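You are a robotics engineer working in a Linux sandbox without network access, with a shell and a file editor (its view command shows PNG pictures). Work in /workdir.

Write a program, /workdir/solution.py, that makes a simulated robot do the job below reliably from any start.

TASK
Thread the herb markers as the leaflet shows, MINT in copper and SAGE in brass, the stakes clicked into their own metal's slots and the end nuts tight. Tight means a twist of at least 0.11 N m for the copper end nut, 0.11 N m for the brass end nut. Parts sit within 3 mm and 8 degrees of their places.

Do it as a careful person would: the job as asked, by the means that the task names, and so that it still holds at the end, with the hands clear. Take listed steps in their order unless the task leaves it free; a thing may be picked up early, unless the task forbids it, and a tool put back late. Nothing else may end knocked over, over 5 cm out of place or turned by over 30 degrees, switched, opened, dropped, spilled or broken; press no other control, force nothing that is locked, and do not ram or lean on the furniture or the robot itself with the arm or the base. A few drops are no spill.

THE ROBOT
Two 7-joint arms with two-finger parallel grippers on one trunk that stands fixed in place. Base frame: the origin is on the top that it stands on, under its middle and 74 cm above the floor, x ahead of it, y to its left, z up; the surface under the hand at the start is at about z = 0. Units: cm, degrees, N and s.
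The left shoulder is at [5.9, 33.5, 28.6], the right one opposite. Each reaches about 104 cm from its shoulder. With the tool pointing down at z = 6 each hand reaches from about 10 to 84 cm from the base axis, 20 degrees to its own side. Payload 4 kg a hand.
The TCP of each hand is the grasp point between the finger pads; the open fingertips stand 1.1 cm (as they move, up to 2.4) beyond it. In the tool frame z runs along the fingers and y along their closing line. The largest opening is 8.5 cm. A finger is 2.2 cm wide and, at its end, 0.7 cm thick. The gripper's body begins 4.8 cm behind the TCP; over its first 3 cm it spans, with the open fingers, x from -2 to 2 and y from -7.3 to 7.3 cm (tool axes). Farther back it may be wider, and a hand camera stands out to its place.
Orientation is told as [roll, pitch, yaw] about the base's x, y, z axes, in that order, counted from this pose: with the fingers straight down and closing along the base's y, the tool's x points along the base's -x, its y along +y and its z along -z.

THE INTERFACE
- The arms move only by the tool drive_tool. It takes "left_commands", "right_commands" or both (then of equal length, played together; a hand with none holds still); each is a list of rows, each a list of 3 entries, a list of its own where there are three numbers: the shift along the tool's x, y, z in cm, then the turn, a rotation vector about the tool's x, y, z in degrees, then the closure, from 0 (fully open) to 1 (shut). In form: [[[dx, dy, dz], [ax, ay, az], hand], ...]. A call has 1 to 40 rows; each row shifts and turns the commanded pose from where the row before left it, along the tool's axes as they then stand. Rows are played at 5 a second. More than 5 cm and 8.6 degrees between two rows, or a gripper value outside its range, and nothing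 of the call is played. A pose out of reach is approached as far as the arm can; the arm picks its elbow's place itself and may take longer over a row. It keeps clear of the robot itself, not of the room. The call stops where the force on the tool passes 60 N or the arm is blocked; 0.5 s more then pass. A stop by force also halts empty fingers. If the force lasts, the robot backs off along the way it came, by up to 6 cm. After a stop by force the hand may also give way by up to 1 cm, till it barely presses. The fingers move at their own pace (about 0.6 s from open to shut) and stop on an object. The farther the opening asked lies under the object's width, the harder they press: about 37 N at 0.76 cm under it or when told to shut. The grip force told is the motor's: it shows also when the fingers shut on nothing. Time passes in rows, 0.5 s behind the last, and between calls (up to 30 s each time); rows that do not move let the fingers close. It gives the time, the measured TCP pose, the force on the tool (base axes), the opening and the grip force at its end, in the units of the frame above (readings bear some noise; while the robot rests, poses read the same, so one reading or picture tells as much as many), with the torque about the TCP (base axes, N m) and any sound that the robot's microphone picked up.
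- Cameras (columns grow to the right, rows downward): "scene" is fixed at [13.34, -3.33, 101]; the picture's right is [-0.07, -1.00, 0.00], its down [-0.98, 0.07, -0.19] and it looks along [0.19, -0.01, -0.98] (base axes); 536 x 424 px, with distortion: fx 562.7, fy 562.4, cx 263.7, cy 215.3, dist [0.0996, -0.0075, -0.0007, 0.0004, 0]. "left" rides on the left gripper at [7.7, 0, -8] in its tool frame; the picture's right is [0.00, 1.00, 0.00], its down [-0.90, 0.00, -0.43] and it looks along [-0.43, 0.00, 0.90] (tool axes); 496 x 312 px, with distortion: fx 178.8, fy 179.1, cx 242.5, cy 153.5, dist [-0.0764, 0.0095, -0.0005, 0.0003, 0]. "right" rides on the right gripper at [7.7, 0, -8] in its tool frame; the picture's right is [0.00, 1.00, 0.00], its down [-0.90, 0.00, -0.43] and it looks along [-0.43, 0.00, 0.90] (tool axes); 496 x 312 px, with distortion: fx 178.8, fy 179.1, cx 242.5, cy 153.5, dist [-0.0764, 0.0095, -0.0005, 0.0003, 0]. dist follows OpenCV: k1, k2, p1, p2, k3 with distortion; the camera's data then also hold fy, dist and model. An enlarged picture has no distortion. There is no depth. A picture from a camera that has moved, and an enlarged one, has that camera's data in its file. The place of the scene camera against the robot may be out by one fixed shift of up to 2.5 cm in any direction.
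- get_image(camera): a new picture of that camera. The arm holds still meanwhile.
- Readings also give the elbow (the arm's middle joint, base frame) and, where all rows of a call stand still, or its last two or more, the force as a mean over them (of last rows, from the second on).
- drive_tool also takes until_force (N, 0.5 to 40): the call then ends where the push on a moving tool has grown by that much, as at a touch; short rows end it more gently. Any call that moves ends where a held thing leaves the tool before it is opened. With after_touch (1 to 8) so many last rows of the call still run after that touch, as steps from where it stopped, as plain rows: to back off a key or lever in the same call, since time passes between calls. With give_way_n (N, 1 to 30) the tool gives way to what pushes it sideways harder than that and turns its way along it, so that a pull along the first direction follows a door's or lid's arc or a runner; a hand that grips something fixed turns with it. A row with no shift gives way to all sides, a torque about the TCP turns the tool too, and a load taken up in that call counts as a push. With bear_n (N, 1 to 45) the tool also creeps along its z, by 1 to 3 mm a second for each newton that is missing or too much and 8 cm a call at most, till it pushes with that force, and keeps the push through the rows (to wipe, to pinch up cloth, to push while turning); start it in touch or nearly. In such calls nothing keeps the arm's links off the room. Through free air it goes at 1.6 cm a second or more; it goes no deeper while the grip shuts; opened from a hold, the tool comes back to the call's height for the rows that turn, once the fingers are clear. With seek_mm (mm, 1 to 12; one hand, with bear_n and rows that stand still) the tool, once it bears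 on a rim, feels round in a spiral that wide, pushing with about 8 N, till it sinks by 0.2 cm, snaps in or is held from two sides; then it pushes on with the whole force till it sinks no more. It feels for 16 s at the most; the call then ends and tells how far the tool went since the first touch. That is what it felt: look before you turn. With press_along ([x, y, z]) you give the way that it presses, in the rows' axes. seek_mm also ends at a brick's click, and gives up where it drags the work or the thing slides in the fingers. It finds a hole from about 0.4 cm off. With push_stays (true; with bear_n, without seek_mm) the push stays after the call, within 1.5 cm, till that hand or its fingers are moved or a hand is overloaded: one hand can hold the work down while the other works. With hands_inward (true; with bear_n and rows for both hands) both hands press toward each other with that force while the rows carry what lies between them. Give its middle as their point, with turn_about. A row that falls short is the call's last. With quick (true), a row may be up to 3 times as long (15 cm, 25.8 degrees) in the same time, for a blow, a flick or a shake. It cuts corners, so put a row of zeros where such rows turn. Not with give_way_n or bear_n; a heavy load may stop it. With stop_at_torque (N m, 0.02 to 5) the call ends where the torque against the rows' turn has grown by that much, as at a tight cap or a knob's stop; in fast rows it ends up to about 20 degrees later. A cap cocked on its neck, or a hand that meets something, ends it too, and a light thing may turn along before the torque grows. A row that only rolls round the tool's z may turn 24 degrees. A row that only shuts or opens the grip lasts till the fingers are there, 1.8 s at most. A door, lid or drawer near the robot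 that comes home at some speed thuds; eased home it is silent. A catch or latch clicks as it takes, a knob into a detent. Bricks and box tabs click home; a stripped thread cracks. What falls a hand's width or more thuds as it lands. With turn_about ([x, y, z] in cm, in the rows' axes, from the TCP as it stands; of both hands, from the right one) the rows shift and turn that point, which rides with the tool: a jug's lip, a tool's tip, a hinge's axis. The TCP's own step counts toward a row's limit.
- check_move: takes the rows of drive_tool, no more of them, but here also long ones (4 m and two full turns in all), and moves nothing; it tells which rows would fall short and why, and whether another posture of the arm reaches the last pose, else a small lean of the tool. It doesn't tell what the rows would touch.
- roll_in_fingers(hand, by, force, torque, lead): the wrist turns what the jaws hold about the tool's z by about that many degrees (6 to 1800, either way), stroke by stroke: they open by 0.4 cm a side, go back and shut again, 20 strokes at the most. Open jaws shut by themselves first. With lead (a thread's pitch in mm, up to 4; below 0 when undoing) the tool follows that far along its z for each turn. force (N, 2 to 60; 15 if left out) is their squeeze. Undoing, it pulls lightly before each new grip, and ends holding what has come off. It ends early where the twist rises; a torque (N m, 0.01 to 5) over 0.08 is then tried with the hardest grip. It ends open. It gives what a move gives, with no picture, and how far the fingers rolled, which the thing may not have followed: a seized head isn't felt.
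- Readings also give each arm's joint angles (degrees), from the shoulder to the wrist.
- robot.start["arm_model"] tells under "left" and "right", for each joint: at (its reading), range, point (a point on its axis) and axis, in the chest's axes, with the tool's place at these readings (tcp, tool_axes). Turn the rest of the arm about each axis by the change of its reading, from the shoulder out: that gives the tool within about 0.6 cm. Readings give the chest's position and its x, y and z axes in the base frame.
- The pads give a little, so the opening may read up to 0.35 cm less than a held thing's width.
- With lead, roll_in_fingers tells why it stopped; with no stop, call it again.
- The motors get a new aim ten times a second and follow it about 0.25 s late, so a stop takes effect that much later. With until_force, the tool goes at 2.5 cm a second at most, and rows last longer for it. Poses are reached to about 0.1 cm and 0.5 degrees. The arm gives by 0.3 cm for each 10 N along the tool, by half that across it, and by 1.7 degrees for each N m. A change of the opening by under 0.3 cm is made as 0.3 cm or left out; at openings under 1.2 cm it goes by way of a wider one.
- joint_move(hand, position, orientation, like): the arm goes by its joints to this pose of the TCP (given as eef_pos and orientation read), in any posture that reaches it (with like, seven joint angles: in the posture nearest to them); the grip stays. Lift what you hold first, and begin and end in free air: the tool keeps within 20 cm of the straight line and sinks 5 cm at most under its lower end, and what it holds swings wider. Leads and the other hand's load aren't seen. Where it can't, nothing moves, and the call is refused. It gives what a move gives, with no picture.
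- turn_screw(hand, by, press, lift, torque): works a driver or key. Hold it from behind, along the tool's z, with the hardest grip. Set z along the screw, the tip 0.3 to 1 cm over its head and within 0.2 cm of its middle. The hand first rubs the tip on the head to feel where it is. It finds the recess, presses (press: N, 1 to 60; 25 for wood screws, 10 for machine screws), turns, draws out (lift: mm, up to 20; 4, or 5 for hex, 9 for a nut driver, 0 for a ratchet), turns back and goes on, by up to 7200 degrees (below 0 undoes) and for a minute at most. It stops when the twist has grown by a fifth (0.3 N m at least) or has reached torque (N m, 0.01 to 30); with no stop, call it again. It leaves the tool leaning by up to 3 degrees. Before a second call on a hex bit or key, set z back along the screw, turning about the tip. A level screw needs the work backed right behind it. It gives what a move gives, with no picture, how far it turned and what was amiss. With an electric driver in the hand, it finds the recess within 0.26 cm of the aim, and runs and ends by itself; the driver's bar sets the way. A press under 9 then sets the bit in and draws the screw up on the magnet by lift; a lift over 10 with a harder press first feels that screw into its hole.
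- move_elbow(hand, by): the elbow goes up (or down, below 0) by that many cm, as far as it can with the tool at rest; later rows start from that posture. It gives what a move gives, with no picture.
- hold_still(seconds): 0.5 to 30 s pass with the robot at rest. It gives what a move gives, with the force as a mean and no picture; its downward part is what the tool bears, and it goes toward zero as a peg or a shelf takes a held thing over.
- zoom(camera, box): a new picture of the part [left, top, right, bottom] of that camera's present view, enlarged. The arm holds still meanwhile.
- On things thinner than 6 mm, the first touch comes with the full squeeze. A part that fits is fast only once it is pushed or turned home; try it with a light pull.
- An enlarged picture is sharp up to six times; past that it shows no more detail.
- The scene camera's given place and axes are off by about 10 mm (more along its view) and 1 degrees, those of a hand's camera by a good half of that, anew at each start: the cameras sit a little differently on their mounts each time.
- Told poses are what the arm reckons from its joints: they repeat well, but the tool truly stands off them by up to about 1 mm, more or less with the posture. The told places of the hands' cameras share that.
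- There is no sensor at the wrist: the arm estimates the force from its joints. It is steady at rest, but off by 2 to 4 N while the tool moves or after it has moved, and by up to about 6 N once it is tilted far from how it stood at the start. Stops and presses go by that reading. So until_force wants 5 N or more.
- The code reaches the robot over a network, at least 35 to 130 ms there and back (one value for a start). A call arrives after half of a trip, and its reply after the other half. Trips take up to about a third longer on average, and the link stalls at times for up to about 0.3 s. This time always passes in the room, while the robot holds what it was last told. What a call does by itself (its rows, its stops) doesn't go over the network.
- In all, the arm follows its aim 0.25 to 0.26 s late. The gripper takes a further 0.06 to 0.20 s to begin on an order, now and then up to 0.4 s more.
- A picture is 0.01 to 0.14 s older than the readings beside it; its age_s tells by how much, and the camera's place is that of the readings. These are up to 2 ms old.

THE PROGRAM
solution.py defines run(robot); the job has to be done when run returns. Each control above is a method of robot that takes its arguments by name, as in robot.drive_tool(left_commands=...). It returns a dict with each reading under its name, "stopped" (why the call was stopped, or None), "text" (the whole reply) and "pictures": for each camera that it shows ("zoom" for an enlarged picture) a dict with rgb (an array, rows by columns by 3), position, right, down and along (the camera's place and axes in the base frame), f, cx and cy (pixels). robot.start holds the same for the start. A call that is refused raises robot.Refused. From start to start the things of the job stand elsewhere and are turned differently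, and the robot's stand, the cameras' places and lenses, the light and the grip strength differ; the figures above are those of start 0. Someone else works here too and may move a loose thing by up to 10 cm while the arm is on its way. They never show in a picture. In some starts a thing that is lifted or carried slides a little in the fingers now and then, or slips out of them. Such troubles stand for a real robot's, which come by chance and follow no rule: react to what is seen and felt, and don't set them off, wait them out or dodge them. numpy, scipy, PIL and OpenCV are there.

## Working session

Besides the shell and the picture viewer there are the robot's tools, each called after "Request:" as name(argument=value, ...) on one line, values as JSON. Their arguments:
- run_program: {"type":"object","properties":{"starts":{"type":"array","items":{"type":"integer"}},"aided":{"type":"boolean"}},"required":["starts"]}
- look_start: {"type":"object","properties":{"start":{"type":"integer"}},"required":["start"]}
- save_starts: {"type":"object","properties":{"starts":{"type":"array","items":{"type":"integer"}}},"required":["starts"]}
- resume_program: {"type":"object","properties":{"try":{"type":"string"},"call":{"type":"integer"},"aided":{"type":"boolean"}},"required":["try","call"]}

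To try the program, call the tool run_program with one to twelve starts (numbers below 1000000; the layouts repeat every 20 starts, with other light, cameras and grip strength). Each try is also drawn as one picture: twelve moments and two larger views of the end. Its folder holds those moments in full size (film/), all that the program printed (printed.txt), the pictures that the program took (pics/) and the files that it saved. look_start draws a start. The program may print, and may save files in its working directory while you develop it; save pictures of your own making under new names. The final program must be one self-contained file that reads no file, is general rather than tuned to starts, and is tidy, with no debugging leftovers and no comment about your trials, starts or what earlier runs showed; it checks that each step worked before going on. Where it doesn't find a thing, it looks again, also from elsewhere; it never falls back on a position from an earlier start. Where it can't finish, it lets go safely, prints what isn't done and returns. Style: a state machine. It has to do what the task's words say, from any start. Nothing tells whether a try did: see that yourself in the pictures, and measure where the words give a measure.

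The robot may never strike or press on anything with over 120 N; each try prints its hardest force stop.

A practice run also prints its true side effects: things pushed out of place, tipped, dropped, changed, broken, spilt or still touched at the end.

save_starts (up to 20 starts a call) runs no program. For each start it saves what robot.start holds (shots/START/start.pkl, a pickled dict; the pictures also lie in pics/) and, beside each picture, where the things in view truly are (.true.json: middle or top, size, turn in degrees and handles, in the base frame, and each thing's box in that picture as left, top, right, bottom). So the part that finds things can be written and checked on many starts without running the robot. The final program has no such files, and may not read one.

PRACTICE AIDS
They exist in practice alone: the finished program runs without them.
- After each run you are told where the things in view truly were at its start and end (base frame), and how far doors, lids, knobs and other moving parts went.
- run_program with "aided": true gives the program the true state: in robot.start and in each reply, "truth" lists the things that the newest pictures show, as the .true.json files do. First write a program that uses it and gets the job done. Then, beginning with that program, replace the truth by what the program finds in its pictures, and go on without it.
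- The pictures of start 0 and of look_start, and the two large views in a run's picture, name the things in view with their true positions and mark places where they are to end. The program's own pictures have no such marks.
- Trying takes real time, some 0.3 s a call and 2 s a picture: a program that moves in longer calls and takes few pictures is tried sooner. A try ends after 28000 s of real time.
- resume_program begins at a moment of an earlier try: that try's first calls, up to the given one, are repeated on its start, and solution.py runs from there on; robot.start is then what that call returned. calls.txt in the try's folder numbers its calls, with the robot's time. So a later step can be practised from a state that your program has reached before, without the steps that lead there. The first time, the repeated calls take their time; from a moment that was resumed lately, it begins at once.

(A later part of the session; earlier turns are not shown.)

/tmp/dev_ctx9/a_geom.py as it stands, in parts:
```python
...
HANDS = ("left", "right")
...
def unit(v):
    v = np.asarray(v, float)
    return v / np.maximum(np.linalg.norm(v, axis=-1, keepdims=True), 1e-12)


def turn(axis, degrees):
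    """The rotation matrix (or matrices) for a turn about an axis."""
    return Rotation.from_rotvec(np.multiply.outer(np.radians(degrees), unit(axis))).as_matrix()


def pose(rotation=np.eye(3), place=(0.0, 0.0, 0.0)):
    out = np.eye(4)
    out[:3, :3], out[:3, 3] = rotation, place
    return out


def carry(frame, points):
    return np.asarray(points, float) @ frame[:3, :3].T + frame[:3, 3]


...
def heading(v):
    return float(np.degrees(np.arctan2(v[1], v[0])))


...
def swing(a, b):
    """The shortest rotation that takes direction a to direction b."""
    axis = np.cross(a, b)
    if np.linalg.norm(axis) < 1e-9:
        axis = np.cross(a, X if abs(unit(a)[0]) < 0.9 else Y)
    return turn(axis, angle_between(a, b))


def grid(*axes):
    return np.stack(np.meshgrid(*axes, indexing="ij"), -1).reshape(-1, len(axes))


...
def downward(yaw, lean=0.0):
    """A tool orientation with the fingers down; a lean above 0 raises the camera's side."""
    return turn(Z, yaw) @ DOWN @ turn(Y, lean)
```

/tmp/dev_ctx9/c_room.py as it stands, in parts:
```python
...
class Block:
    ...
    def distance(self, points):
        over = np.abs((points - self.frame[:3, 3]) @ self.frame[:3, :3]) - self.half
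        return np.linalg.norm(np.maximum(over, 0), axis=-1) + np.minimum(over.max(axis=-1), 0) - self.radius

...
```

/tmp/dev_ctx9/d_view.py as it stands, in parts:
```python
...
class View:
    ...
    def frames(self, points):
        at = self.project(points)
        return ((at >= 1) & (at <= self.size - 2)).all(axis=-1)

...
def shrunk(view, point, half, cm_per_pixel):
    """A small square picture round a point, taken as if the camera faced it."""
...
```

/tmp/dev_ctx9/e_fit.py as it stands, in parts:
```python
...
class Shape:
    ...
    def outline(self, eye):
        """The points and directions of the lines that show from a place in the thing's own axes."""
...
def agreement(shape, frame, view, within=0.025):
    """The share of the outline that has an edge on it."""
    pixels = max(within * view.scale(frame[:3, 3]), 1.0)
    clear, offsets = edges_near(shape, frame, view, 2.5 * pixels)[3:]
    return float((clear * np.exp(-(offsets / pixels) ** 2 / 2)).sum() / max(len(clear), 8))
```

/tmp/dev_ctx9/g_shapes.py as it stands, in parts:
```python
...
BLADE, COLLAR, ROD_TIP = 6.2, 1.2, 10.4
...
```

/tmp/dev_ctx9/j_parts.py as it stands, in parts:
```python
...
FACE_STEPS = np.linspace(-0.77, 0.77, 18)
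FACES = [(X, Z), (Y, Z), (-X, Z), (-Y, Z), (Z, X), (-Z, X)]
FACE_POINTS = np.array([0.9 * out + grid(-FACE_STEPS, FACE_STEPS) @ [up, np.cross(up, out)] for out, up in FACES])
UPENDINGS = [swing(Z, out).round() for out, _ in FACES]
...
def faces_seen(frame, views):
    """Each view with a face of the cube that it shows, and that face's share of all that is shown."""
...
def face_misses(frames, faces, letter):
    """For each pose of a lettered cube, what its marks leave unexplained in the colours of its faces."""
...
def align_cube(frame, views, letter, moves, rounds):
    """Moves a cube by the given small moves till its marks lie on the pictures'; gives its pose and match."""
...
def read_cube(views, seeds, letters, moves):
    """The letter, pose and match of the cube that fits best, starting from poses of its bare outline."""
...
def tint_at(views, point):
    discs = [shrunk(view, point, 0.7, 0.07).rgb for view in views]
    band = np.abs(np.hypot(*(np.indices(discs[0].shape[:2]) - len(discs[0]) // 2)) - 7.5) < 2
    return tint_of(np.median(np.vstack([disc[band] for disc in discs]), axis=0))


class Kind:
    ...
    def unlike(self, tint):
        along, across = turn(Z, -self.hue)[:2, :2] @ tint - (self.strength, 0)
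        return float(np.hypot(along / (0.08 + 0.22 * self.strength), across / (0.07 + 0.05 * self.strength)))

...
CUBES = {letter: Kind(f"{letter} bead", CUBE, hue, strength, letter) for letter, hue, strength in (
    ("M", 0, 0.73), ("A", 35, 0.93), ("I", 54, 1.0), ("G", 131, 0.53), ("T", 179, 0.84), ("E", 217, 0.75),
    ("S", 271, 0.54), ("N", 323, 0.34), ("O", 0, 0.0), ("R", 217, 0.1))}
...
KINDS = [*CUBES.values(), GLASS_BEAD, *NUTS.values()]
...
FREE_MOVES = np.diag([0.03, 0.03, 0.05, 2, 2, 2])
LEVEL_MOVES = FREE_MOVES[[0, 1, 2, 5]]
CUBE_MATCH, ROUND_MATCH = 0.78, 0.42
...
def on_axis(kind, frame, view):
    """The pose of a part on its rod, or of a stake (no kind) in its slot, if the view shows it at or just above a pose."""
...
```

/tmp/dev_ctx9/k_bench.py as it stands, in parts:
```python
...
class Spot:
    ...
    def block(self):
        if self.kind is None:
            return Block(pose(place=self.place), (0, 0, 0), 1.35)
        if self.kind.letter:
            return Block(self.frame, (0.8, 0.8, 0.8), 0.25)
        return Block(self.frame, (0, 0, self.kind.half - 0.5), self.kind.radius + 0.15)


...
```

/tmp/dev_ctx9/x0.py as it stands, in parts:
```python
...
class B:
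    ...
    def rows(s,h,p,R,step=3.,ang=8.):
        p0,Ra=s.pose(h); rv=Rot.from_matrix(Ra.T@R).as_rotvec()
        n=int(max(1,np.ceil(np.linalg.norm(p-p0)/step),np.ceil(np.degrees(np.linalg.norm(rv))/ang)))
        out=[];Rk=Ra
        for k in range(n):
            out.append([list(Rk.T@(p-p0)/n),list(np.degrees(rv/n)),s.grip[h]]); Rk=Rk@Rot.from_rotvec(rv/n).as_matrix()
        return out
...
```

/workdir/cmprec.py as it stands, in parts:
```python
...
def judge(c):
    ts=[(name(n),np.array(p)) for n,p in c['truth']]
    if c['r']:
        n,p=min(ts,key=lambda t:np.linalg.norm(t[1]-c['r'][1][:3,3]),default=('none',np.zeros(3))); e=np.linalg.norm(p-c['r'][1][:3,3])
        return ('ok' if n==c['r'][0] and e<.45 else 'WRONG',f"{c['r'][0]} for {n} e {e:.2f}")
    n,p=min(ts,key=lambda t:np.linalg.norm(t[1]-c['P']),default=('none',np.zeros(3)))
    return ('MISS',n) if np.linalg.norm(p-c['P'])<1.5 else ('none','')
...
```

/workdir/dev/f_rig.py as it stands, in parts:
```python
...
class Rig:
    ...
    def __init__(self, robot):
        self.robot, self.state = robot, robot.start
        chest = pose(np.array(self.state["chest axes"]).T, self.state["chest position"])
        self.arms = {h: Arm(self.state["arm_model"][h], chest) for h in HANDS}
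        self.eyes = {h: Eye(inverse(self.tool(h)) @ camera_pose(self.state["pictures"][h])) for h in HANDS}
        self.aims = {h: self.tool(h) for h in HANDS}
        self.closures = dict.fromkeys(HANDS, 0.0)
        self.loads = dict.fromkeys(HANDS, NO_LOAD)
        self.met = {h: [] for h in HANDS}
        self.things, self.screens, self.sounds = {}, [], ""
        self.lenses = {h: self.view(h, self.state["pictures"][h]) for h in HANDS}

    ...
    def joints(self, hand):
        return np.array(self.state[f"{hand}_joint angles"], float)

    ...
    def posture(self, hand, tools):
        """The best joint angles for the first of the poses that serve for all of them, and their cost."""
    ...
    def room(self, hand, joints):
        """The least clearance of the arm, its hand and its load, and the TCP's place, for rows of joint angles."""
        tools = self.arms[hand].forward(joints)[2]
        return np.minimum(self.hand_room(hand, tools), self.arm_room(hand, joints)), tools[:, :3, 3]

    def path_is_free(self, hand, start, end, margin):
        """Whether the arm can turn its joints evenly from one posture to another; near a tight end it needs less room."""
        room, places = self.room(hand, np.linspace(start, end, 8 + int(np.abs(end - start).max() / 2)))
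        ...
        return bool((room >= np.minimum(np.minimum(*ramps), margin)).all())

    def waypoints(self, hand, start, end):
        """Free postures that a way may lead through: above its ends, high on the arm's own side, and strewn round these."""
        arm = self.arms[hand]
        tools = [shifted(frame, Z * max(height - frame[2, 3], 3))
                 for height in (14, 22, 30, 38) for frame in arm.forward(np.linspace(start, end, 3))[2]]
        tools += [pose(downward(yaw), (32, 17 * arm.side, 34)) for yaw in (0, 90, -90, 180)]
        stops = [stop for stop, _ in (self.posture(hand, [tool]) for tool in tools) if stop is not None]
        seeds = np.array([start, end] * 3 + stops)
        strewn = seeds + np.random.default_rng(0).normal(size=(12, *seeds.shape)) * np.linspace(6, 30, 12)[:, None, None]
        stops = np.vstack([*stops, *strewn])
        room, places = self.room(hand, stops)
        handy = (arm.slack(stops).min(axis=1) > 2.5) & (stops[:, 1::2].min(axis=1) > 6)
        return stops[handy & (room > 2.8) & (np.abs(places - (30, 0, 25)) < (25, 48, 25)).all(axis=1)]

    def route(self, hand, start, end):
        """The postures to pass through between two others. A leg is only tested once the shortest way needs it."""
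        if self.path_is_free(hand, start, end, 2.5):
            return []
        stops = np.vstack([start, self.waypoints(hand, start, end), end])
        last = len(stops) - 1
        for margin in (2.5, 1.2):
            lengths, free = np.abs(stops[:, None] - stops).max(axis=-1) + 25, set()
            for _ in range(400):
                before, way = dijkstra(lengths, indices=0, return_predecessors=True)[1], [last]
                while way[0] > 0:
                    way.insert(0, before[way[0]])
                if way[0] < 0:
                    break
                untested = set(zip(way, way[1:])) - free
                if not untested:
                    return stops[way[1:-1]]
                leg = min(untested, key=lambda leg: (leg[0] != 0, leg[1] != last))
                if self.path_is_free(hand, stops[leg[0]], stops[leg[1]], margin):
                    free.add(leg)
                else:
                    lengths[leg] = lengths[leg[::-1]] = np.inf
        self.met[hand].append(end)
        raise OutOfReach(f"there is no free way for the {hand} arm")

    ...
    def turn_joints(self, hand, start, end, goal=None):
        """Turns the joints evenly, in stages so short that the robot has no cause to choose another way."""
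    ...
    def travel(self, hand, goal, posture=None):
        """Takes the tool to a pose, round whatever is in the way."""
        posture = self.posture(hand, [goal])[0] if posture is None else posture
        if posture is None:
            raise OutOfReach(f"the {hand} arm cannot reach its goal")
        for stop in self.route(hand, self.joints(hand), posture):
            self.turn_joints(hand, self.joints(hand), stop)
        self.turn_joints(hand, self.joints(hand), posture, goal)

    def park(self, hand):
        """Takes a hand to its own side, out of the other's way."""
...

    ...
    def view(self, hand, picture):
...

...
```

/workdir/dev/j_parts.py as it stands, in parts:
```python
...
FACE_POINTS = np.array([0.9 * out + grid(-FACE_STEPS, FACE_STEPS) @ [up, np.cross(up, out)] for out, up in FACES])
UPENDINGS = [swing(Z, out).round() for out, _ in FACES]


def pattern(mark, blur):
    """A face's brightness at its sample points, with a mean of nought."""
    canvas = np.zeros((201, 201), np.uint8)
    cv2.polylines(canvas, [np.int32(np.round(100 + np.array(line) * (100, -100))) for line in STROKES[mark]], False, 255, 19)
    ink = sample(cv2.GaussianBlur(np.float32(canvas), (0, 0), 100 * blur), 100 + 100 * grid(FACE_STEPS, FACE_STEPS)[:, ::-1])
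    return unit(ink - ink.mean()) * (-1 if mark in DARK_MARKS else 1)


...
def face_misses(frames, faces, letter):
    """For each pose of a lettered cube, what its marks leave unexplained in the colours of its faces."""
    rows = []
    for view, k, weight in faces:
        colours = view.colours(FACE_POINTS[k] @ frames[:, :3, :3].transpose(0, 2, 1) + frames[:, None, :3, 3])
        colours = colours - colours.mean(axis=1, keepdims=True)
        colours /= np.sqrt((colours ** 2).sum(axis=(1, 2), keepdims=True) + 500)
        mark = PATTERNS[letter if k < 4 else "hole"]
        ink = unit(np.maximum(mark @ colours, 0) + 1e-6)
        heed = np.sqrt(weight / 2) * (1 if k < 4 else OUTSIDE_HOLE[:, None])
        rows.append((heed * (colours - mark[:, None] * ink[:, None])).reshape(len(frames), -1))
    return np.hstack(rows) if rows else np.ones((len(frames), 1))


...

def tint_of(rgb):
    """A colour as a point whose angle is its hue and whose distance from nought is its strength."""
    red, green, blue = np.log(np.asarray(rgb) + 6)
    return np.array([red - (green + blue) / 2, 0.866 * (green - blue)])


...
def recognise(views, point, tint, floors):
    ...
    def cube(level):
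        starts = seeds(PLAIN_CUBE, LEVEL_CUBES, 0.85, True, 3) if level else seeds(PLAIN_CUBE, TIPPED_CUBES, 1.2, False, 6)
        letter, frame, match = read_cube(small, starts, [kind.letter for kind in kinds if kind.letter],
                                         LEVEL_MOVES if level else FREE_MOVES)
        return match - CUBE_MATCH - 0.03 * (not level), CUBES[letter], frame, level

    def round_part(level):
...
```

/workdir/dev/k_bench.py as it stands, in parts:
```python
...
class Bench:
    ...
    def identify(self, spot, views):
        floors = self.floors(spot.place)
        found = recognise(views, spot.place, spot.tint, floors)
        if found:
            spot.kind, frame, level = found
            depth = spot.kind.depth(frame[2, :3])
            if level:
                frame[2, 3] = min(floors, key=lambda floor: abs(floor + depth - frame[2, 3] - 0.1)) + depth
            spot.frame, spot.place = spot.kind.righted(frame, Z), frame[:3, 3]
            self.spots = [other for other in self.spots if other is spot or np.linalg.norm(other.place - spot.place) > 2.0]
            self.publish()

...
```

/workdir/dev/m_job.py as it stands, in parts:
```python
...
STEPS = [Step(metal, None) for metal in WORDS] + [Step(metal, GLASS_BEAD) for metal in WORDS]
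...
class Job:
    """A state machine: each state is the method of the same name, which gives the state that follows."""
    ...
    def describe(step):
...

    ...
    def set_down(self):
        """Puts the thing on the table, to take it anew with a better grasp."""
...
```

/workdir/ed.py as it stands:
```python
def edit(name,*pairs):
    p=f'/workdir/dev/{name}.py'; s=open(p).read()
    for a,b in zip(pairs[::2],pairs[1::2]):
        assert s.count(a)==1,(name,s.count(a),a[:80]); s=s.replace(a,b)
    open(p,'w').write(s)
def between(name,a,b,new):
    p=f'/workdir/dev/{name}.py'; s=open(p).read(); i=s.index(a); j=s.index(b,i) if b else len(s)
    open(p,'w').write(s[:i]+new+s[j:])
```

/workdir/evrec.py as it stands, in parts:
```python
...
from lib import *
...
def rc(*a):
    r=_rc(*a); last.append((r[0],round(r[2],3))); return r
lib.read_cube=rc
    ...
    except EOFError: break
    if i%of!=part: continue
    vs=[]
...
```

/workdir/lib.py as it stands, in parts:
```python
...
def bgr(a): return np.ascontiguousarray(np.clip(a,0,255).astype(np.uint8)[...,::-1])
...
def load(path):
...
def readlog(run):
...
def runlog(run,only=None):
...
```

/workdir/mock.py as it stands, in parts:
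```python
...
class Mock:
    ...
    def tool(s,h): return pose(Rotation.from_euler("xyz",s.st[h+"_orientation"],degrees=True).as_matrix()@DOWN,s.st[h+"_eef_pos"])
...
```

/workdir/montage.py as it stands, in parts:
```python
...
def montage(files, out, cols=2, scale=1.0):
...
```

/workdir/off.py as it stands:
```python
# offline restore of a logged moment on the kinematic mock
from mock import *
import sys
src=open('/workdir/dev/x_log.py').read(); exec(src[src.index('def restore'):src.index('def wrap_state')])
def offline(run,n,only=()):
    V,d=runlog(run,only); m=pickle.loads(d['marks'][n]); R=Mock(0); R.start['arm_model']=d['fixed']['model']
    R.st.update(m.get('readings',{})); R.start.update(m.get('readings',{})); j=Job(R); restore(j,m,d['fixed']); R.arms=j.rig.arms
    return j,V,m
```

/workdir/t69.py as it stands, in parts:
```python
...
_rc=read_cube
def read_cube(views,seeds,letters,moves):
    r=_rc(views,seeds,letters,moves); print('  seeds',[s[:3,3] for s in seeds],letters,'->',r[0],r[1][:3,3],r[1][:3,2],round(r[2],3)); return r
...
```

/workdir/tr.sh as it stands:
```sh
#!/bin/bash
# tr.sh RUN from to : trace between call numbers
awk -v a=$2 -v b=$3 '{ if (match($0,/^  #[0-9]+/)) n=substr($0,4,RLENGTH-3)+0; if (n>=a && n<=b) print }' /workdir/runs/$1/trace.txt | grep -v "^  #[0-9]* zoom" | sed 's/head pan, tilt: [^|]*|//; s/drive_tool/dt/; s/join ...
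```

View /workdir/v/m.png

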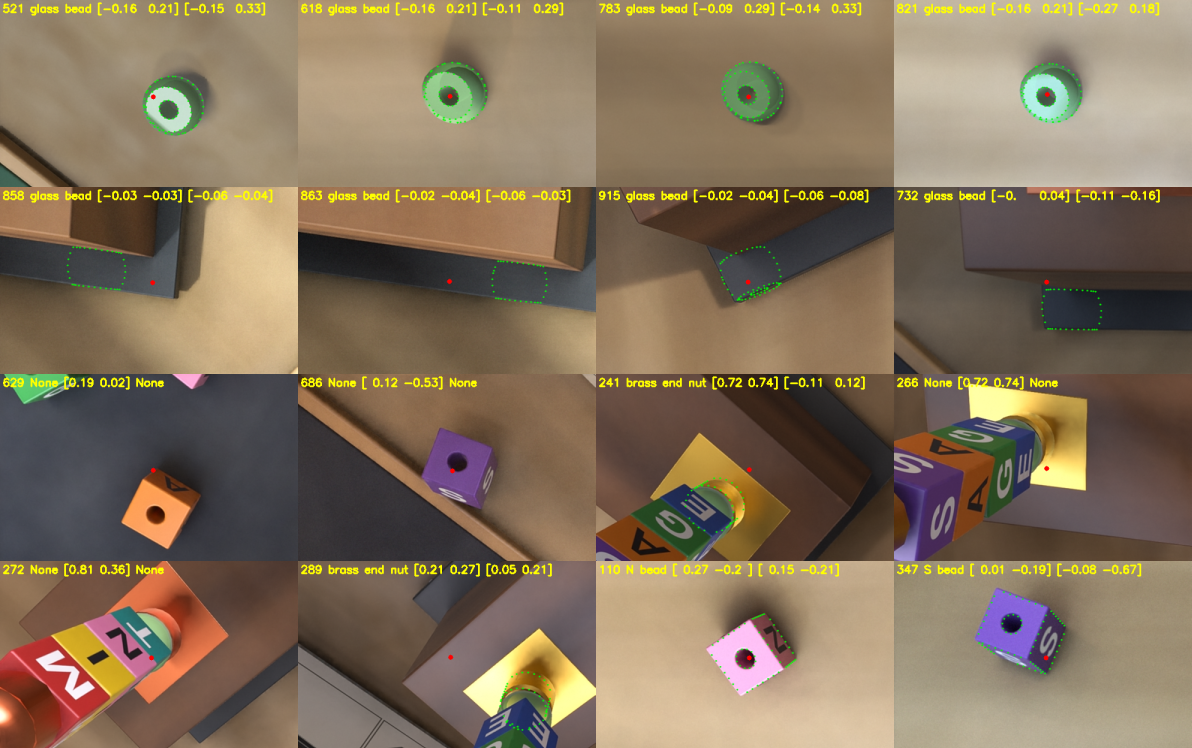

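```bash
cd /workdir; python3 - <<'EOF'
from ed import *
edit('j_parts','''UPENDINGS = [swing(Z, out).round() for out, _ in FACES]
''','''UPENDINGS = [swing(Z, out).round() for out, _ in FACES]
SHADINGS = unit(np.vstack([np.ones(len(FACE_STEPS) ** 2), grid(FACE_STEPS, FACE_STEPS).T]))


def unshaded(values):
    """Values at a face's sample points, less their mean and their even slope."""
    return values - SHADINGS.T @ (SHADINGS @ values)
''','''    """A face's brightness at its sample points, with a mean of nought."""''','''    """The brightness that a mark gives a face at its sample points."""''',
'''unit(ink - ink.mean())''','''unit(unshaded(ink))''',
'''        colours = view.colours(FACE_POINTS[k] @ frames[:, :3, :3].transpose(0, 2, 1) + frames[:, None, :3, 3])
        colours = colours - colours.mean(axis=1, keepdims=True)
''','''        colours = unshaded(view.colours(FACE_POINTS[k] @ frames[:, :3, :3].transpose(0, 2, 1) + frames[:, None, :3, 3]))
''')
between('j_parts','def read_cube','def tint_of','''def read_cube(views, seeds, tint, moves):
    """The kind, pose and match of the cube that fits best in marks and colour, starting from poses of its bare outline."""
    found = []
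    for seed in seeds:
        seen = tint_at(views, seed[:3, 3])
        for kind in sorted(CUBES.values(), key=lambda kind: kind.unlike(seen))[:3]:
            handicap = 0.025 * kind.unlike(seen) + 0.25 * min(np.linalg.norm(seen - tint), 0.5)
            found += [(handicap, kind, seed @ pose(upending), 0) for upending in UPENDINGS]
    for keep, rounds in ((len(found), 2), (8, 4), (3, 10)):
        found = sorted(((handicap, kind, *align_cube(frame, views, kind.letter, moves, rounds))
                        for handicap, kind, frame, _ in found[:keep]), key=lambda row: row[0] - row[3] - 0.01 * row[2][2, 2])
    return found[0][1:]


''')
edit('j_parts','''        letter, frame, match = read_cube(small, starts, [kind.letter for kind in kinds if kind.letter],
                                         LEVEL_MOVES if level else FREE_MOVES)
        return match - CUBE_MATCH - 0.03 * (not level), CUBES[letter], frame, level
''','''        kind, frame, match = read_cube(small, starts, tint, LEVEL_MOVES if level else FREE_MOVES)
        return match - CUBE_MATCH - 0.03 * (not level), kind, frame, level
''')
EOF
grep -n "def unit" -A3 dev/a_geom.py; sed -i 's/last.append((r\[0\],round/last.append((r[0].letter,round/' evrec.py; sed -i "s/    if i%of!=part: continue/    if i%of!=part or c['run']=='020_start0': continue/" evrec.py
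export OMP_NUM_THREADS=1 OPENBLAS_NUM_THREADS=1; (python3 evrec.py new 0 2 & python3 evrec.py new 1 2; wait; python3 cmprec.py new | grep -v "for none")
```

```text
24:def unit(v):
25-    v = np.asarray(v, float)
26-    return v / np.maximum(np.linalg.norm(v, axis=-1, keepdims=True), 1e-12)
27-
Still running in the background as job /tmp/bash_jobs.1000/f616baa3048b (pid 28575).
```

```bash
cd /workdir; cat /tmp/bash_jobs.1000/f616baa3048b/stdout /tmp/bash_jobs.1000/f616baa3048b/stderr | cut -c1-600; python3 - <<'EOF'
from cmprec import *
R={}
for f in glob.glob('data/ev_new_*.pkl'): R.update(pickle.load(open(f,'rb')))
K={k.name:k for k in KINDS}
for k in KINDS:
    cs=[c for c in R.values() if c['r'] and c['r'][0]==k.name and judge(c)[0]=='ok']
    u=np.array([k.unlike(c['seen']) for c in cs]); m=np.array([min(o.unlike(c['seen']) for o in KINDS) for c in cs])
    print(k.name,len(cs),'unlike max',np.sort(u)[-3:],'over best',np.sort(u-m)[-3:])
EOF
```

```text
24:def unit(v):
25-    v = np.asarray(v, float)
26-    return v / np.maximum(np.linalg.norm(v, axis=-1, keepdims=True), 1e-12)
27-
new Counter({'ok': 594, 'none': 251, 'WRONG': 19, 'MISS': 14})
   172 020_start6 [284, 286] WRONG O bead for R bead e 5.19 [('O', 0.945)]
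   241 021_start0 [508, 510] WRONG brass end nut for glass bead e 0.81 [('A', 0.413), ('M', 0.508)]
   247 021_start0 [543, 545] WRONG R bead for O bead e 5.17 [('R', 0.943)]
   266 021_start0 [652, 654] MISS glass bead [('A', 0.469), ('A', 0.538)]
   272 021_start0 [683, 685] MISS glass bead [('R', 0.473), ('R', 0.479)]
   273 021_start0 [688, 690] MISS glass bead [('R', 0.501), ('R', 0.51)]
   289 021_start0 [774, 776] WRONG brass end nut for glass bead e 0.99 [('A', 0.464), ('O', 0.417)]
   291 021_start0 [786, 788] WRONG copper end nut for glass bead e 0.97 [('M', 0.437), ('M', 0.487)]
   721 028_start82 [501, 503] MISS N bead [('N', 0.772), ('N', 0.791)]
   732 028_start82 [561, 563] WRONG glass bead for N bead e 6.82 [('R', 0.441), ('R', 0.563)]
   745 028_start82 [644, 646] MISS N bead [('O', 0.511), ('R', 0.602)]
   746 028_start82 [650, 652] MISS N bead [('O', 0.508), ('R', 0.545)]
   747 028_start82 [660, 662] MISS N bead [('O', 0.505), ('N', 0.578)]
   748 028_start82 [665, 667] MISS N bead [('N', 0.754), ('N', 0.735)]
   749 028_start82 [669, 671] MISS N bead [('N', 0.76), ('R', 0.605)]
   752 028_start82 [685, 687] MISS N bead [('N', 0.758), ('N', 0.74)]
   755 028_start82 [702, 704] MISS N bead [('O', 0.502), ('R', 0.536)]
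   758 028_start82 [725, 727] MISS N bead [('O', 0.509), ('R', 0.569)]
   762 028_start82 [746, 748] MISS N bead [('N', 0.76), ('N', 0.758)]
   777 028_start82 [827, 829] MISS N bead [('N', 0.755), ('N', 0.563)]
   858 028_start85 [311, 313] WRONG glass bead for glass bead e 9.20 [('O', 0.435), ('R', 0.512)]
   863 028_start85 [337, 339] WRONG glass bead for glass bead e 9.20 [('M', 0.53), ('O', 0.528)]
   915 028_start87 [271, 273] WRONG glass bead for copper end nut e 14.43 [('R', 0.467), ('R', 0.56)]
M 65 [0.86 0.87 0.89] 0.927 | A 39 [0.91 0.91 0.92] 0.949 | I 33 [0.88 0.9  0.92] 0.962 | G 54 [0.91 0.92 0.93] 0.958 | T 56 [0.85 0.89 0.89] 0.9515 | E 50 [0.88 0.89 0.9 ] 0.939 | S 35 [0.92 0.92 0.93] 0.957 | N 49 [0.81 0.82 0.85] 0.952 | O 11 [0.91 0.94 0.94] 0.946 | R 11 [0.94 0.94 0.95] 0.961 | 
best cube match with nothing there [0.67 0.67 0.68 0.69 0.69 0.75 0.76 0.76]
best cube match on rounds [0.67 0.67 0.67 0.68 0.68 0.68 0.69 0.7 ]
M bead 65 unlike max [1.59 1.75 1.98] over best [0.   0.   0.15]
A bead 39 unlike max [0.9  1.26 1.39] over best [0.   0.   0.93]
I bead 33 unlike max [1.06 1.49 1.71] over best [0.   0.05 0.23]
G bead 54 unlike max [2.1  2.17 2.43] over best [0. 0. 0.]
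T bead 56 unlike max [1.18 1.25 1.27] over best [0. 0. 0.]
E bead 50 unlike max [1.4  1.41 1.5 ] over best [0. 0. 0.]
S bead 35 unlike max [1.37 1.47 1.66] over best [0. 0. 0.]
N bead 49 unlike max [1.39 1.5  1.69] over best [0. 0. 0.]
O bead 11 unlike max [0.95 1.11 1.87] over best [0.68 0.95 1.28]
R bead 11 unlike max [0.89 0.89 0.98] over best [0.   0.03 0.12]
glass bead 120 unlike max [2.23 2.26 2.48] over best [0.28 0.29 1.02]
copper end nut 28 unlike max [1.25 1.25 1.32] over best [0. 0. 0.]
brass end nut 43 unlike max [1.32 1.34 1.41] over best [0.18 0.19 0.22]
```

```bash
cd /workdir; python3 - <<'EOF'
from ed import *
edit('k_bench','''        if found:
            spot.kind, frame, level = found''','''        solid = [block for name in ("jig", *self.stacks) for block in self.rig.things[name]]
        if found and min(block.distance(found[1][:3, 3]) for block in solid) > 0.35:
            spot.kind, frame, level = found''')
EOF
n=$(grep -n "finds no pose" runs/028_start84/trace.txt | head -1 | cut -d: -f1); sed -n "$((n-14)),$((n+40))p" runs/028_start84/trace.txt | grep -v "zoom" | sed 's/head pan.*//' | cut -c1-300
```

```text
  #176 t=481 joint_move left  -> [ 46.28 -19.03  30.  ] z[ 0.43 -0.33 -0.84] yaw 48 gap 1.68 F[-0.5  0.  -0.4] 
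  #177 t=484 joint_move left  -> [ 30.61 -30.77  16.04] z[ 0.2  -0.57 -0.8 ] yaw 27 gap 1.68 F[ 1.2 -1.4  0.4] 
  #178 t=491 joint_move left  -> [ 46.56 -39.18   9.54] z[ 0.71 -0.41 -0.58] yaw 150 gap 1.68 F[-1.8 -1.1 -0.8] 
    in_fingers: agree 0.84 held [-0.42  0.02  2.03] z[-0.98 -0.    0.21] change [-0.06 -0.   -0.28] 7.6 [truth round glass bead err [-0.12 -0.    0.13] yaw 81.0]
  #180 t=492 joint_move left  -> [ 46.68 -39.21   9.32] z[ 0.75 -0.43 -0.5 ] yaw 150 gap 1.68 F[-1.  -1.1  0.7] 
    in_fingers: agree 0.85 held [-0.42  0.02  2.03] z[-0.98 -0.    0.21] change [-0. -0.  0.] 0.0 [truth round glass bead err [-0.08  0.01  0.14] yaw 81.0]
  #182 t=493 drive_tool left  -> [ 46.61 -39.29   4.35] z[ 0.75 -0.43 -0.5 ] yaw 150 gap 1.68 F[-1.7 -1.2  1.2] 
  #183 t=495 drive_tool left {'until_force': 6.0} -> [ 46.69 -39.13   2.33] z[ 0.75 -0.43 -0.5 ] yaw 150 gap 1.68 F[-1.1 -1.5  1.9] 
  #184 t=496 drive_tool left  -> [ 46.68 -39.12   2.31] z[ 0.75 -0.43 -0.5 ] yaw 150 gap 3.18 F[-1.2 -1.2  1.2] 
  #185 t=498 drive_tool left  -> [ 46.67 -39.07   9.27] z[ 0.75 -0.43 -0.5 ] yaw 150 gap 3.18 F[-1. -1. -1.] 
  cpu 3.5
== FIND_PART after #185 t=498 : glass bead on the copper stake
  SETBACK the left arm finds no pose for its next move
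  cpu 19.0
== RECOVER after #185 t=498 : glass bead on the copper stake
== SEARCH after #185 t=498 : glass bead on the copper stake
  SETBACK there is no free way for the left arm
  cpu 14.2
== RECOVER after #185 t=498 : glass bead on the copper stake
== SEARCH after #185 t=498 : glass bead on the copper stake
  SETBACK there is no free way for the left arm
  cpu 14.2
== RECOVER after #185 t=498 : glass bead on the copper stake
== SEARCH after #185 t=498 : glass bead on the copper stake
  SETBACK there is no free way for the left arm
  cpu 17.4
== RECOVER after #185 t=498 : glass bead on the copper stake
== SEARCH after #185 t=498 : glass bead on the copper stake
  SETBACK there is no free way for the left arm
  cpu 13.3
== RECOVER after #185 t=498 : glass bead on the copper stake
== SEARCH after #185 t=498 : glass bead on the copper stake
  SETBACK there is no free way for the left arm
  cpu 16.3
== RECOVER after #185 t=498 : glass bead on the copper stake
== SEARCH after #185 t=498 : glass bead on the copper stake
  SETBACK there is no free way for the left arm
  cpu 17.4
== RECOVER after #185 t=498 : glass bead on the copper stake
== SEARCH after #185 t=498 : glass bead on the copper stake
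  #186 t=534 joint_move left  -> [ 29.91 -31.7   10.36] z[ 0.27 -0.25 -0.93] yaw 86 gap 3.18 F[ 0.4 -1.  -0.4] 
  #187 t=541 joint_move left  -> [36.81  0.   35.67] z[-0.19 -0.   -0.98] yaw -0 gap 3.18 F[ 1.1  0.7 -1.7] 
    track_jig: moved 0.1926389440280211 share 0.91 [ 29.74 -10.84   7.4 ] z[0. 0. 1.] head -16.1
    take_in: stakes {} spots (37,41 N ) (37,7 T ) (35,41 S ) (33,47 S ) (33,45 R ) (32,10 R ) (32,16 O ) (27,11 N ) (27,16 M ) (21,10 E ) (20,27 G ) (17,19 S ) (17,11 A ) (43,-35 br) (37,-17 R ) (34,-41 co) (17,-24 gl) (37,17 I ) (30,-48 gl) (27,-11 br) (48,-40 gl) (39,-9 R )
== FIND_PART after #188 t=541 : glass bead on the copper stake
  #189 t=546 joint_move left  -> [40.01 40.04 31.98] z[-0.  0. -1.] yaw 60 gap 3.18 F[-0.2 -0.3 -1.2] 
  #190 t=552 joint_move right  -> [ 44.41 -46.9   13.54] z[ 0.  0. -1.] yaw -180 gap 0.0 F[-0.1 -1.3  1.1] 
  #192 t=554 drive_tool right  -> [ 44.41 -32.94  13.57] z[ 0. -0. -1.] yaw -180 gap 0.0 F[-0.9 -2.6  0.1] 
    recognise: [ 48.02 -39.92   0.95] floors [0.0] -> glass bead [ 47.7  -39.61   0.63] z[-0. -0.  1.] head -0.0 level True [truth round glass bead err [0.   0.09 0.03] yaw 82.0]
  cpu 3.2
```

```bash
cd /workdir; python3 - <<'EOF'
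from ed import *
edit('f_rig','''        self.met = {h: [] for h in HANDS}
''','''        self.met = {h: [] for h in HANDS}
        self.trails = {h: collections.deque(maxlen=12) for h in HANDS}
''','''        stops = np.vstack([start, self.waypoints(hand, start, end), end])
''','''        stops = np.vstack([start, self.waypoints(hand, start, end), *self.trails[hand], end])
''','''        for stop in self.route(hand, self.joints(hand), posture):
            self.turn_joints(hand, self.joints(hand), stop)
''','''        stops = self.route(hand, self.joints(hand), posture)
        self.trails[hand].extend([self.joints(hand), *stops])
        for stop in stops:
            self.turn_joints(hand, self.joints(hand), stop)
''')
EOF
cat > t71.py <<'EOF'
from off import *
import re,time
j,V,m=offline('028_start84',185)
r=j.rig; h='left'; print(r.joints(h))
d=readlog('028_start84'); 
for n in sorted(d['marks']):
    if 160<n<=185: print(n,pickle.loads(d['marks'][n])['readings']['left_joint angles'])
goals=[pose(downward(yaw),(40,40,32)) for yaw in range(0,360,30)]
g=min(goals,key=lambda g:r.posture(h,[g])[1]); end=r.posture(h,[g])[0]; print(end)
W=r.waypoints(h,r.joints(h),end); print(len(W), r.room(h,r.joints(h)[None]))
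for mg in(2.5,1.2): print(mg,sum(r.path_is_free(h,r.joints(h),w,mg) for w in W),sum(r.path_is_free(h,w,end,mg) for w in W))
EOF
python3 t71.py; ./tr.sh 028_start84 166 178 200
```

```text
[  64.    67.4  -20.3   67.   107.7   48.2 -118.9]
162 [19.2, 42.0, -45.9, 102.7, 37.9, 51.8, 67.6]
166 [21.9, 43.1, -37.4, 85.8, 28.3, 60.8, 69.2]
175 [0.6, 42.8, -62.7, 124.6, 77.7, 34.0, 122.8]
185 [64.0, 67.4, -20.3, 67.0, 107.7, 48.2, -118.9]
[-52.56   9.78 -47.58  96.79   7.4   76.69 -26.32]
37 (array([3.87]), array([[ 46.67, -39.11,   9.28]]))
2.5 2 33
1.2 2 33
    recognise: [35.98  0.03  0.99] floors [0.0] -> glass bead [36.1   0.16  0.89] z[ 0.51 -0.86  0.  ] head 30.7 level True [truth round glass bead err [-0.   -0.04 -0.01] yaw -150.0]
  cpu 3.1
== FIND_PART after #166 t=458 : glass bead on the copper stake
== PICK_PART after #166 t=458 : glass bead on the copper stake
    plan_grasp: left cost 7.7 tool z[ 0.17 -0.29 -0.94] y[ 0.86  0.51 -0.  ] opening 3.4 held [-0.4   0.    2.31] z[-0.94  0.    0.34]
  #167 t=463 dt left  -> [43.43 -2.34 13.57] z[ 0. -0. -1.] yaw 45 gap 3.43 F[-0.9  0.7  0.1] 
  #168 t=464 jm left  -> [41.31 -3.35 14.68] z[-0.07 -0.03 -1.  ] yaw 43 gap 3.43 F[ 0.7  0.7 -0.9] 
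  #169 t=468 jm left  -> [34.41  2.98  8.62] z[ 0.18 -0.3  -0.94] yaw -59 gap 3.43 F[0.5 0.2 0.5] 
    follow: share 0.79 moved [0.01 0.01 0.  ] -0.4 [truth round glass bead err [ 0.   -0.02  0.02] yaw -150.0]
  #171 t=469 dt left  -> [35.11  1.89  5.17] z[ 0.17 -0.3  -0.94] yaw -59 gap 3.43 F[-1.2  0.1  0.4] 
  #172 t=470 dt left {'until_force': 6.0} -> [35.53  1.15  2.93] z[ 0.17 -0.3  -0.94] yaw -59 gap 3.43 F[-0.8 -0.4  0.3] 
  #173 t=471 dt left  -> [35.53  1.15  2.94] z[ 0.17 -0.3  -0.94] yaw -59 gap 1.71 F[-0.7 -0.4  0.4] 
    in_fingers: agree 0.71 held [-0.36  0.02  2.31] z[-0.94  0.    0.34] change [0.04 0.02 0.  ] 0.0 [truth round glass bead err [ 0.02 -0.01 -0.01] yaw -150.0]
  #175 t=473 dt left  -> [35.45  1.18  9.99] z[ 0.17 -0.3  -0.94] yaw -59 gap 1.68 F[ 0.2 -0.4 -1. ] 
== SET_DOWN after #175 t=473 : glass bead on the copper stake
  #176 t=481 jm left  -> [ 46.28 -19.03  30.  ] z[ 0.43 -0.33 -0.84] yaw 48 gap 1.68 F[-0.5  0.  -0.4] 
  #177 t=484 jm left  -> [ 30.61 -30.77  16.04] z[ 0.2  -0.57 -0.8 ] yaw 27 gap 1.68 F[ 1.2 -1.4  0.4] 
  #178 t=491 jm left  -> [ 46.56 -39.18   9.54] z[ 0.71 -0.41 -0.58] yaw 150 gap 1.68 F[-1.8 -1.1 -0.8] 
```

```bash
cd /workdir; python3 - <<'EOF'
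from ed import *
edit('f_rig','''        stops = np.vstack([start, self.waypoints(hand, start, end), *self.trails[hand], end])
''','''        stops = np.vstack([start, self.waypoints(hand, start, end), end])
''','''        """Free postures that a way may lead through: above its ends, high on the arm's own side, and strewn round these."""''',
'''        """Free postures for a way: above its ends, high on the arm's own side, strewn round these, or lately passed."""''',
'''        stops = np.vstack([*stops, *strewn])''','''        stops = np.vstack([*stops, *strewn, *self.trails[hand]])''')
EOF
cat > t71.py <<'EOF'
from off import *
j,V,m=offline('028_start84',175)
j.set_down(); r=j.rig; print(r.tool('left')[:3,3], len(r.trails['left']))
try: r.park('left'); print('parked',r.tool('left')[:3,3])
except Setback as e: print(e)
EOF
cat mock.py | head -50; python3 t71.py
```

```text
# kinematic stand-in for the robot (dev only)
from lib import *
class Mock:
    class Refused(Exception): pass
    def __init__(s,start):
        s.start=pickle.load(open(f'/workdir/shots/{start}/start.pkl','rb')); s.st=dict(s.start)
        s.truth=pickle.load(open(f'/workdir/data/{start}.pkl','rb'))['truth'] if start!=2 else {}
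        s.start['truth']=list(s.truth.values())
        chest=pose(np.array(s.st["chest axes"]).T,s.st["chest position"]); s.arms={h:Arm(s.st["arm_model"][h],chest) for h in HANDS}; s.t=0; s.n=0
        s.mount={h:inverse(s.tool(h))@camera_pose(s.start['pictures'][h]) for h in HANDS}
    def tool(s,h): return pose(Rotation.from_euler("xyz",s.st[h+"_orientation"],degrees=True).as_matrix()@DOWN,s.st[h+"_eef_pos"])
    def put(s,h,T,q):
        s.st[h+'_eef_pos']=T[:3,3].tolist(); s.st[h+'_orientation']=Rotation.from_matrix(T[:3,:3]@DOWN).as_euler('xyz',degrees=True).tolist(); s.st[h+'_joint angles']=list(q)
    def reply(s,**k): s.n+=1; return {**s.st,'stopped':None,'text':'','time_s':s.t,**k}
    def joint_move(s,hand,position,orientation,like):
        s.t+=1+np.abs(np.array(like)-s.st[hand+'_joint angles']).max()/19
        s.put(hand,pose(Rotation.from_euler("xyz",orientation,degrees=True).as_matrix()@DOWN,position),like); return s.reply()
    def drive_tool(s,left_commands=None,right_commands=None,**o):
        for h,rows in (('left',left_commands),('right',right_commands)):
            if not rows: continue
            assert len(rows)<=40
            T=s.tool(h); s.t+=.5+len(rows)/5
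            for d,a,c in rows:
                assert np.linalg.norm(d)<=5 and (np.linalg.norm(a)<=8.6 or (abs(a[0])+abs(a[1])<1e-9 and abs(a[2])<=24)) and 0<=c<=1,(d,a,c)
                T=T@nudge(np.r_[d,np.radians(a)])
            Q=s.arms[h].postures(T,np.arange(-80,100,2.)); q=Q[np.argmin(np.abs(Q-s.st[h+'_joint angles']).sum(1))]
            s.put(h,T,q); s.st[h+'_finger_gap']=8.5*(1-c) if c<.99 else 1.8
        return s.reply()
    def zoom(s,camera,box):
        C=s.tool(camera)@s.mount[camera]
        return s.reply(pictures={'zoom':dict(rgb=np.random.randint(0,255,(312,496,3)).astype(np.uint8),position=C[:3,3],right=C[:3,0],down=C[:3,1],along=C[:3,2],f=179.,cx=248,cy=156)})
    def get_image(s,camera): return s.reply(truth=list(s.truth.values()))
    def hold_still(s,seconds): return s.reply()
    def roll_in_fingers(s,**k): return s.reply()
[ 46.66 -39.14   9.58] 5
parked [40. 40. 32.]
```

```bash
cd /workdir; cat > t72.py <<'EOF'
# on_axis for a part that is NOT there
from lib import *
import lib,re,sys
_bf=lib.best_fit; S=[]
def bf(*a,**k): r=_bf(*a,**k); S.append(r[1]); return r
lib.best_fit=bf; res=collections.defaultdict(list)
for p in sorted(glob.glob('runs/022_start*')):
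    run=p.split('/')[-1]; rows=[]; z=None
    for l in open(p+'/trace.txt'):
        m=re.match(r'== (\w+) after #(\d+) t=\d+ : ?(.*)',l)
        if m: cur=m
        m=re.match(r'  #(\d+) zoom',l)
        if m: z=int(m[1])
        if l.startswith('    on_axis') and 'None' not in l: rows.append((z,cur[3]))
    V,d=runlog(run,[z for z,_ in rows])
    for z,what in rows:
        i=next(i for i,s in enumerate(STEPS) if Job.describe(s)==what); s=STEPS[i]; nxt=next((t for t in STEPS[i+1:] if t.metal==s.metal),None)
        if not nxt: continue
        F=V[z].log['drawn'][-1][1]; F=pose(turn(Z,heading(F[:3,0])),F[:3,3]+Z*((s.kind.half if s.kind else COLLAR)+nxt.kind.half))
        r=on_axis(nxt.kind,F,V[z]); res[nxt.kind.name].append((round(S[-1],2),r is not None))
for k,v in res.items(): print(k,'max share',max(a for a,b in v),'false',sum(b for a,b in v),'of',len(v))
EOF
python3 t72.py; grep -h "on_axis" runs/02[2-8]_start*/trace.txt | grep -v None | awk '{k=$0; sub(/.*truth /,"",k); sub(/ err.*/,"",k); if (k ~ /on_axis/) k="other"; s=$3+0; if(!(k in m)||s<m[k]) m[k]=s; n[k]++} END{for(k in m) print k, n[k], m[k]}'
```

```text
glass bead max share 0.29 false 0 of 18
T bead max share 0.3 false 0 of 9
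E bead max share 0.31 false 0 of 9
G bead max share 0.35 false 0 of 9
N bead max share 0.36 false 1 of 9
A bead max share 0.45 false 2 of 9
I bead max share 0.46 false 2 of 9
S bead max share 0.48 false 0 of 9
M bead max share 0.46 false 6 of 9
brass end nut max share 0.31 false 0 of 9
copper end nut max share 0.35 false 0 of 9
yellow letter bead 12 0.69
round glass bead 33 0.49
copper end nut 24 0.53
pink letter bead 12 0.7
brass end nut 24 0.52
purple letter bead 13 0.72
red letter bead 12 0.67
green letter bead 14 0.69
orange letter bead 12 0.69
teal letter bead 13 0.71
threading jig 58 0.62
blue letter bead 16 0.62
```

```bash
cd /workdir; cat > t72.py <<'EOF'
# on_axis for a part that is there / NOT there
from lib import *
import lib,re,sys
_bf=lib.best_fit; S=[]
def bf(*a,**k): r=_bf(*a,**k); S.append(r); return r
lib.best_fit=bf; res=collections.defaultdict(list)
def sides(F,v,k):
    if not k.letter: return 0
    s=shrunk(v,F[:3,3],3,.04); fs=[(a,b,w) for a,b,w in faces_seen(F,[s]) if b<4]; t=sum(w for *_,w in fs)
    return 1-(face_misses(F[None],[(a,b,w/t) for a,b,w in fs],k.letter)**2).sum()
for p in sorted(glob.glob('runs/02[28]_start*')):
    run=p.split('/')[-1]; rows=[]; z=None
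    for l in open(p+'/trace.txt'):
        m=re.match(r'== (\w+) after #(\d+) t=\d+ : ?(.*)',l)
        if m: cur=m
        m=re.match(r'  #(\d+) zoom',l)
        if m: z=int(m[1])
        if l.startswith('    on_axis') and 'None' not in l.split('[truth')[0]: rows.append((z,cur[3]))
    V,d=runlog(run,[z for z,_ in rows])
    for z,what in rows:
        i=next(i for i,s in enumerate(STEPS) if Job.describe(s)==what); s=STEPS[i]; nxt=next((t for t in STEPS[i+1:] if t.metal==s.metal),None)
        F=V[z].log['drawn'][-1][1]; v=V[z]
        if s.kind: res[s.kind.name,'there'].append((agreement(s.kind.shape,F,v),s.kind.unlike(tint_at([v],F[:3,3])),sides(F,v,s.kind),sides(F@pose(turn(X,180)),v,s.kind)))
        if not nxt: continue
        F=pose(turn(Z,heading(F[:3,0])),F[:3,3]+Z*((s.kind.half if s.kind else COLLAR)+nxt.kind.half))
        on_axis(nxt.kind,F,v); G,sh=S[-1]; res[nxt.kind.name,'absent'].append((sh,nxt.kind.unlike(tint_at([v],G[:3,3])),sides(G,v,nxt.kind),0))
for k in sorted(res): a=np.array(res[k]); print(k,len(a),'min',a.min(0),'max',a.max(0))
EOF
python3 t72.py
```

```text
('A bead', 'absent') 14 min [0.29 2.69 0.34 0.  ] max [0.45 5.83 0.64 0.  ]
('A bead', 'there') 12 min [0.69 0.91 0.91 0.44] max [0.79 2.75 0.95 0.5 ]
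('E bead', 'absent') 16 min [ 0.19  3.09 -0.4   0.  ] max [0.31 5.56 0.22 0.  ]
('E bead', 'there') 16 min [0.62 0.18 0.8  0.6 ] max [0.86 1.45 0.94 0.74]
('G bead', 'absent') 16 min [ 0.26  2.48 -0.28  0.  ] max [ 0.4   6.64 -0.09  0.  ]
('G bead', 'there') 14 min [0.69 0.41 0.88 0.74] max [0.84 2.27 0.96 0.81]
('I bead', 'absent') 12 min [0.22 2.48 0.4  0.  ] max [0.46 6.17 0.57 0.  ]
('I bead', 'there') 12 min [0.69 0.59 0.95 0.95] max [0.86 3.14 0.98 0.98]
('M bead', 'absent') 12 min [ 0.32  0.67 -0.21  0.  ] max [0.46 6.   0.13 0.  ]
('M bead', 'there') 12 min [0.67 0.33 0.94 0.66] max [0.87 1.62 0.95 0.69]
('N bead', 'absent') 13 min [0.27 2.59 0.04 0.  ] max [0.39 7.34 0.25 0.  ]
('N bead', 'there') 12 min [0.7  0.57 0.91 0.91] max [0.85 3.39 0.96 0.96]
('S bead', 'absent') 12 min [ 0.34  4.09 -0.6   0.  ] max [ 0.48 10.57 -0.37  0.  ]
('S bead', 'there') 13 min [0.72 0.45 0.85 0.88] max [0.83 2.57 0.96 0.94]
('T bead', 'absent') 17 min [ 0.18  2.78 -0.25  0.  ] max [0.3  5.4  0.28 0.  ]
('T bead', 'there') 13 min [0.71 0.31 0.87 0.64] max [0.86 1.67 0.95 0.68]
('brass end nut', 'absent') 13 min [0.15 2.34 0.   0.  ] max [0.31 4.66 0.   0.  ]
('brass end nut', 'there') 24 min [0.52 0.39 0.   0.  ] max [0.77 1.09 0.   0.  ]
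('copper end nut', 'absent') 12 min [0.12 0.8  0.   0.  ] max [0.35 4.64 0.   0.  ]
('copper end nut', 'there') 24 min [0.53 0.61 0.   0.  ] max [0.79 1.48 0.   0.  ]
('glass bead', 'absent') 34 min [0.16 1.81 0.   0.  ] max [ 0.29 12.24  0.    0.  ]
('glass bead', 'there') 33 min [0.49 0.11 0.   0.  ] max [0.75 5.42 0.   0.  ]
```

```bash
cd /workdir; cat > t73.py <<'EOF'
from lib import *
import lib,re,sys
def sides(F,v,letter):
    s=shrunk(v,F[:3,3],3,.04); _fs=lib.faces_seen
    def fs(F,vs):
        r=[(a,b,w) for a,b,w in _fs(F,vs) if b<4]; t=sum(w for *_,w in r); return [(a,b,w/t) for a,b,w in r]
    lib.faces_seen=fs; m=align_cube(F,[s],letter,FREE_MOVES[[0,1,2,5]],8)[1]; lib.faces_seen=_fs; return round(m,3)
ims=[]
for p in sorted(glob.glob('runs/02[0-8]_start*')):
    run=p.split('/')[-1]; rows=[]; z=None
    if not os.path.exists(p+'/stream.pkl'): continue
    for l in open(p+'/trace.txt'):
        m=re.match(r'== (\w+) after #(\d+) t=\d+ : ?(.*)',l)
        if m: cur=m
        m=re.match(r'  #(\d+) zoom',l)
        if m: z=int(m[1])
        if l.startswith('    on_axis') and 'None' not in l.split('[truth')[0] and cur[3].startswith('S bead'): rows.append(z)
    if not rows: continue
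    V,d=runlog(run,rows[-1:]); v=V[rows[-1]]; F=v.log['drawn'][-1][1]
    a,b=sides(F,v,'S'),sides(F@pose(turn(X,180)),v,'S'); print(run,a,b,'FLIP' if b>a else '')
    w,k,_=max((r for r in faces_seen(F,[v]) if r[1]<4),key=lambda r:r[2]); out,up=FACES[k]; st=np.linspace(-.9,.9,90)
    im=bgr(v.colours(carry(F,.9*out+grid(-st,st)@[up,np.cross(up,out)])[None],v.rgb)[0].reshape(90,90,3)); ims.append(im)
montage(ims,'v/m.png',10,1.3)
EOF
python3 t73.py
```

```text
020_start3 0.974 0.947 
020_start5 0.977 0.95 
020_start7 0.976 0.947 
021_start0 0.972 0.946 
021_start20 0.974 0.946 
021_start21 0.98 0.948 
021_start22 0.448 0.574 FLIP
021_start24 0.975 0.948 
021_start25 0.964 0.939 
021_start29 0.978 0.951 
021_start8 0.975 0.945 
022_start0 0.976 0.949 
022_start21 0.973 0.942 
022_start22 0.976 0.948 
022_start24 0.982 0.951 
022_start25 0.964 0.942 
022_start26 0.976 0.948 
022_start43 0.976 0.947 
022_start47 0.968 0.942 
022_start49 0.98 0.952 
028_start81 0.968 0.945 
028_start83 0.97 0.941 
028_start84 0.974 0.947 
```

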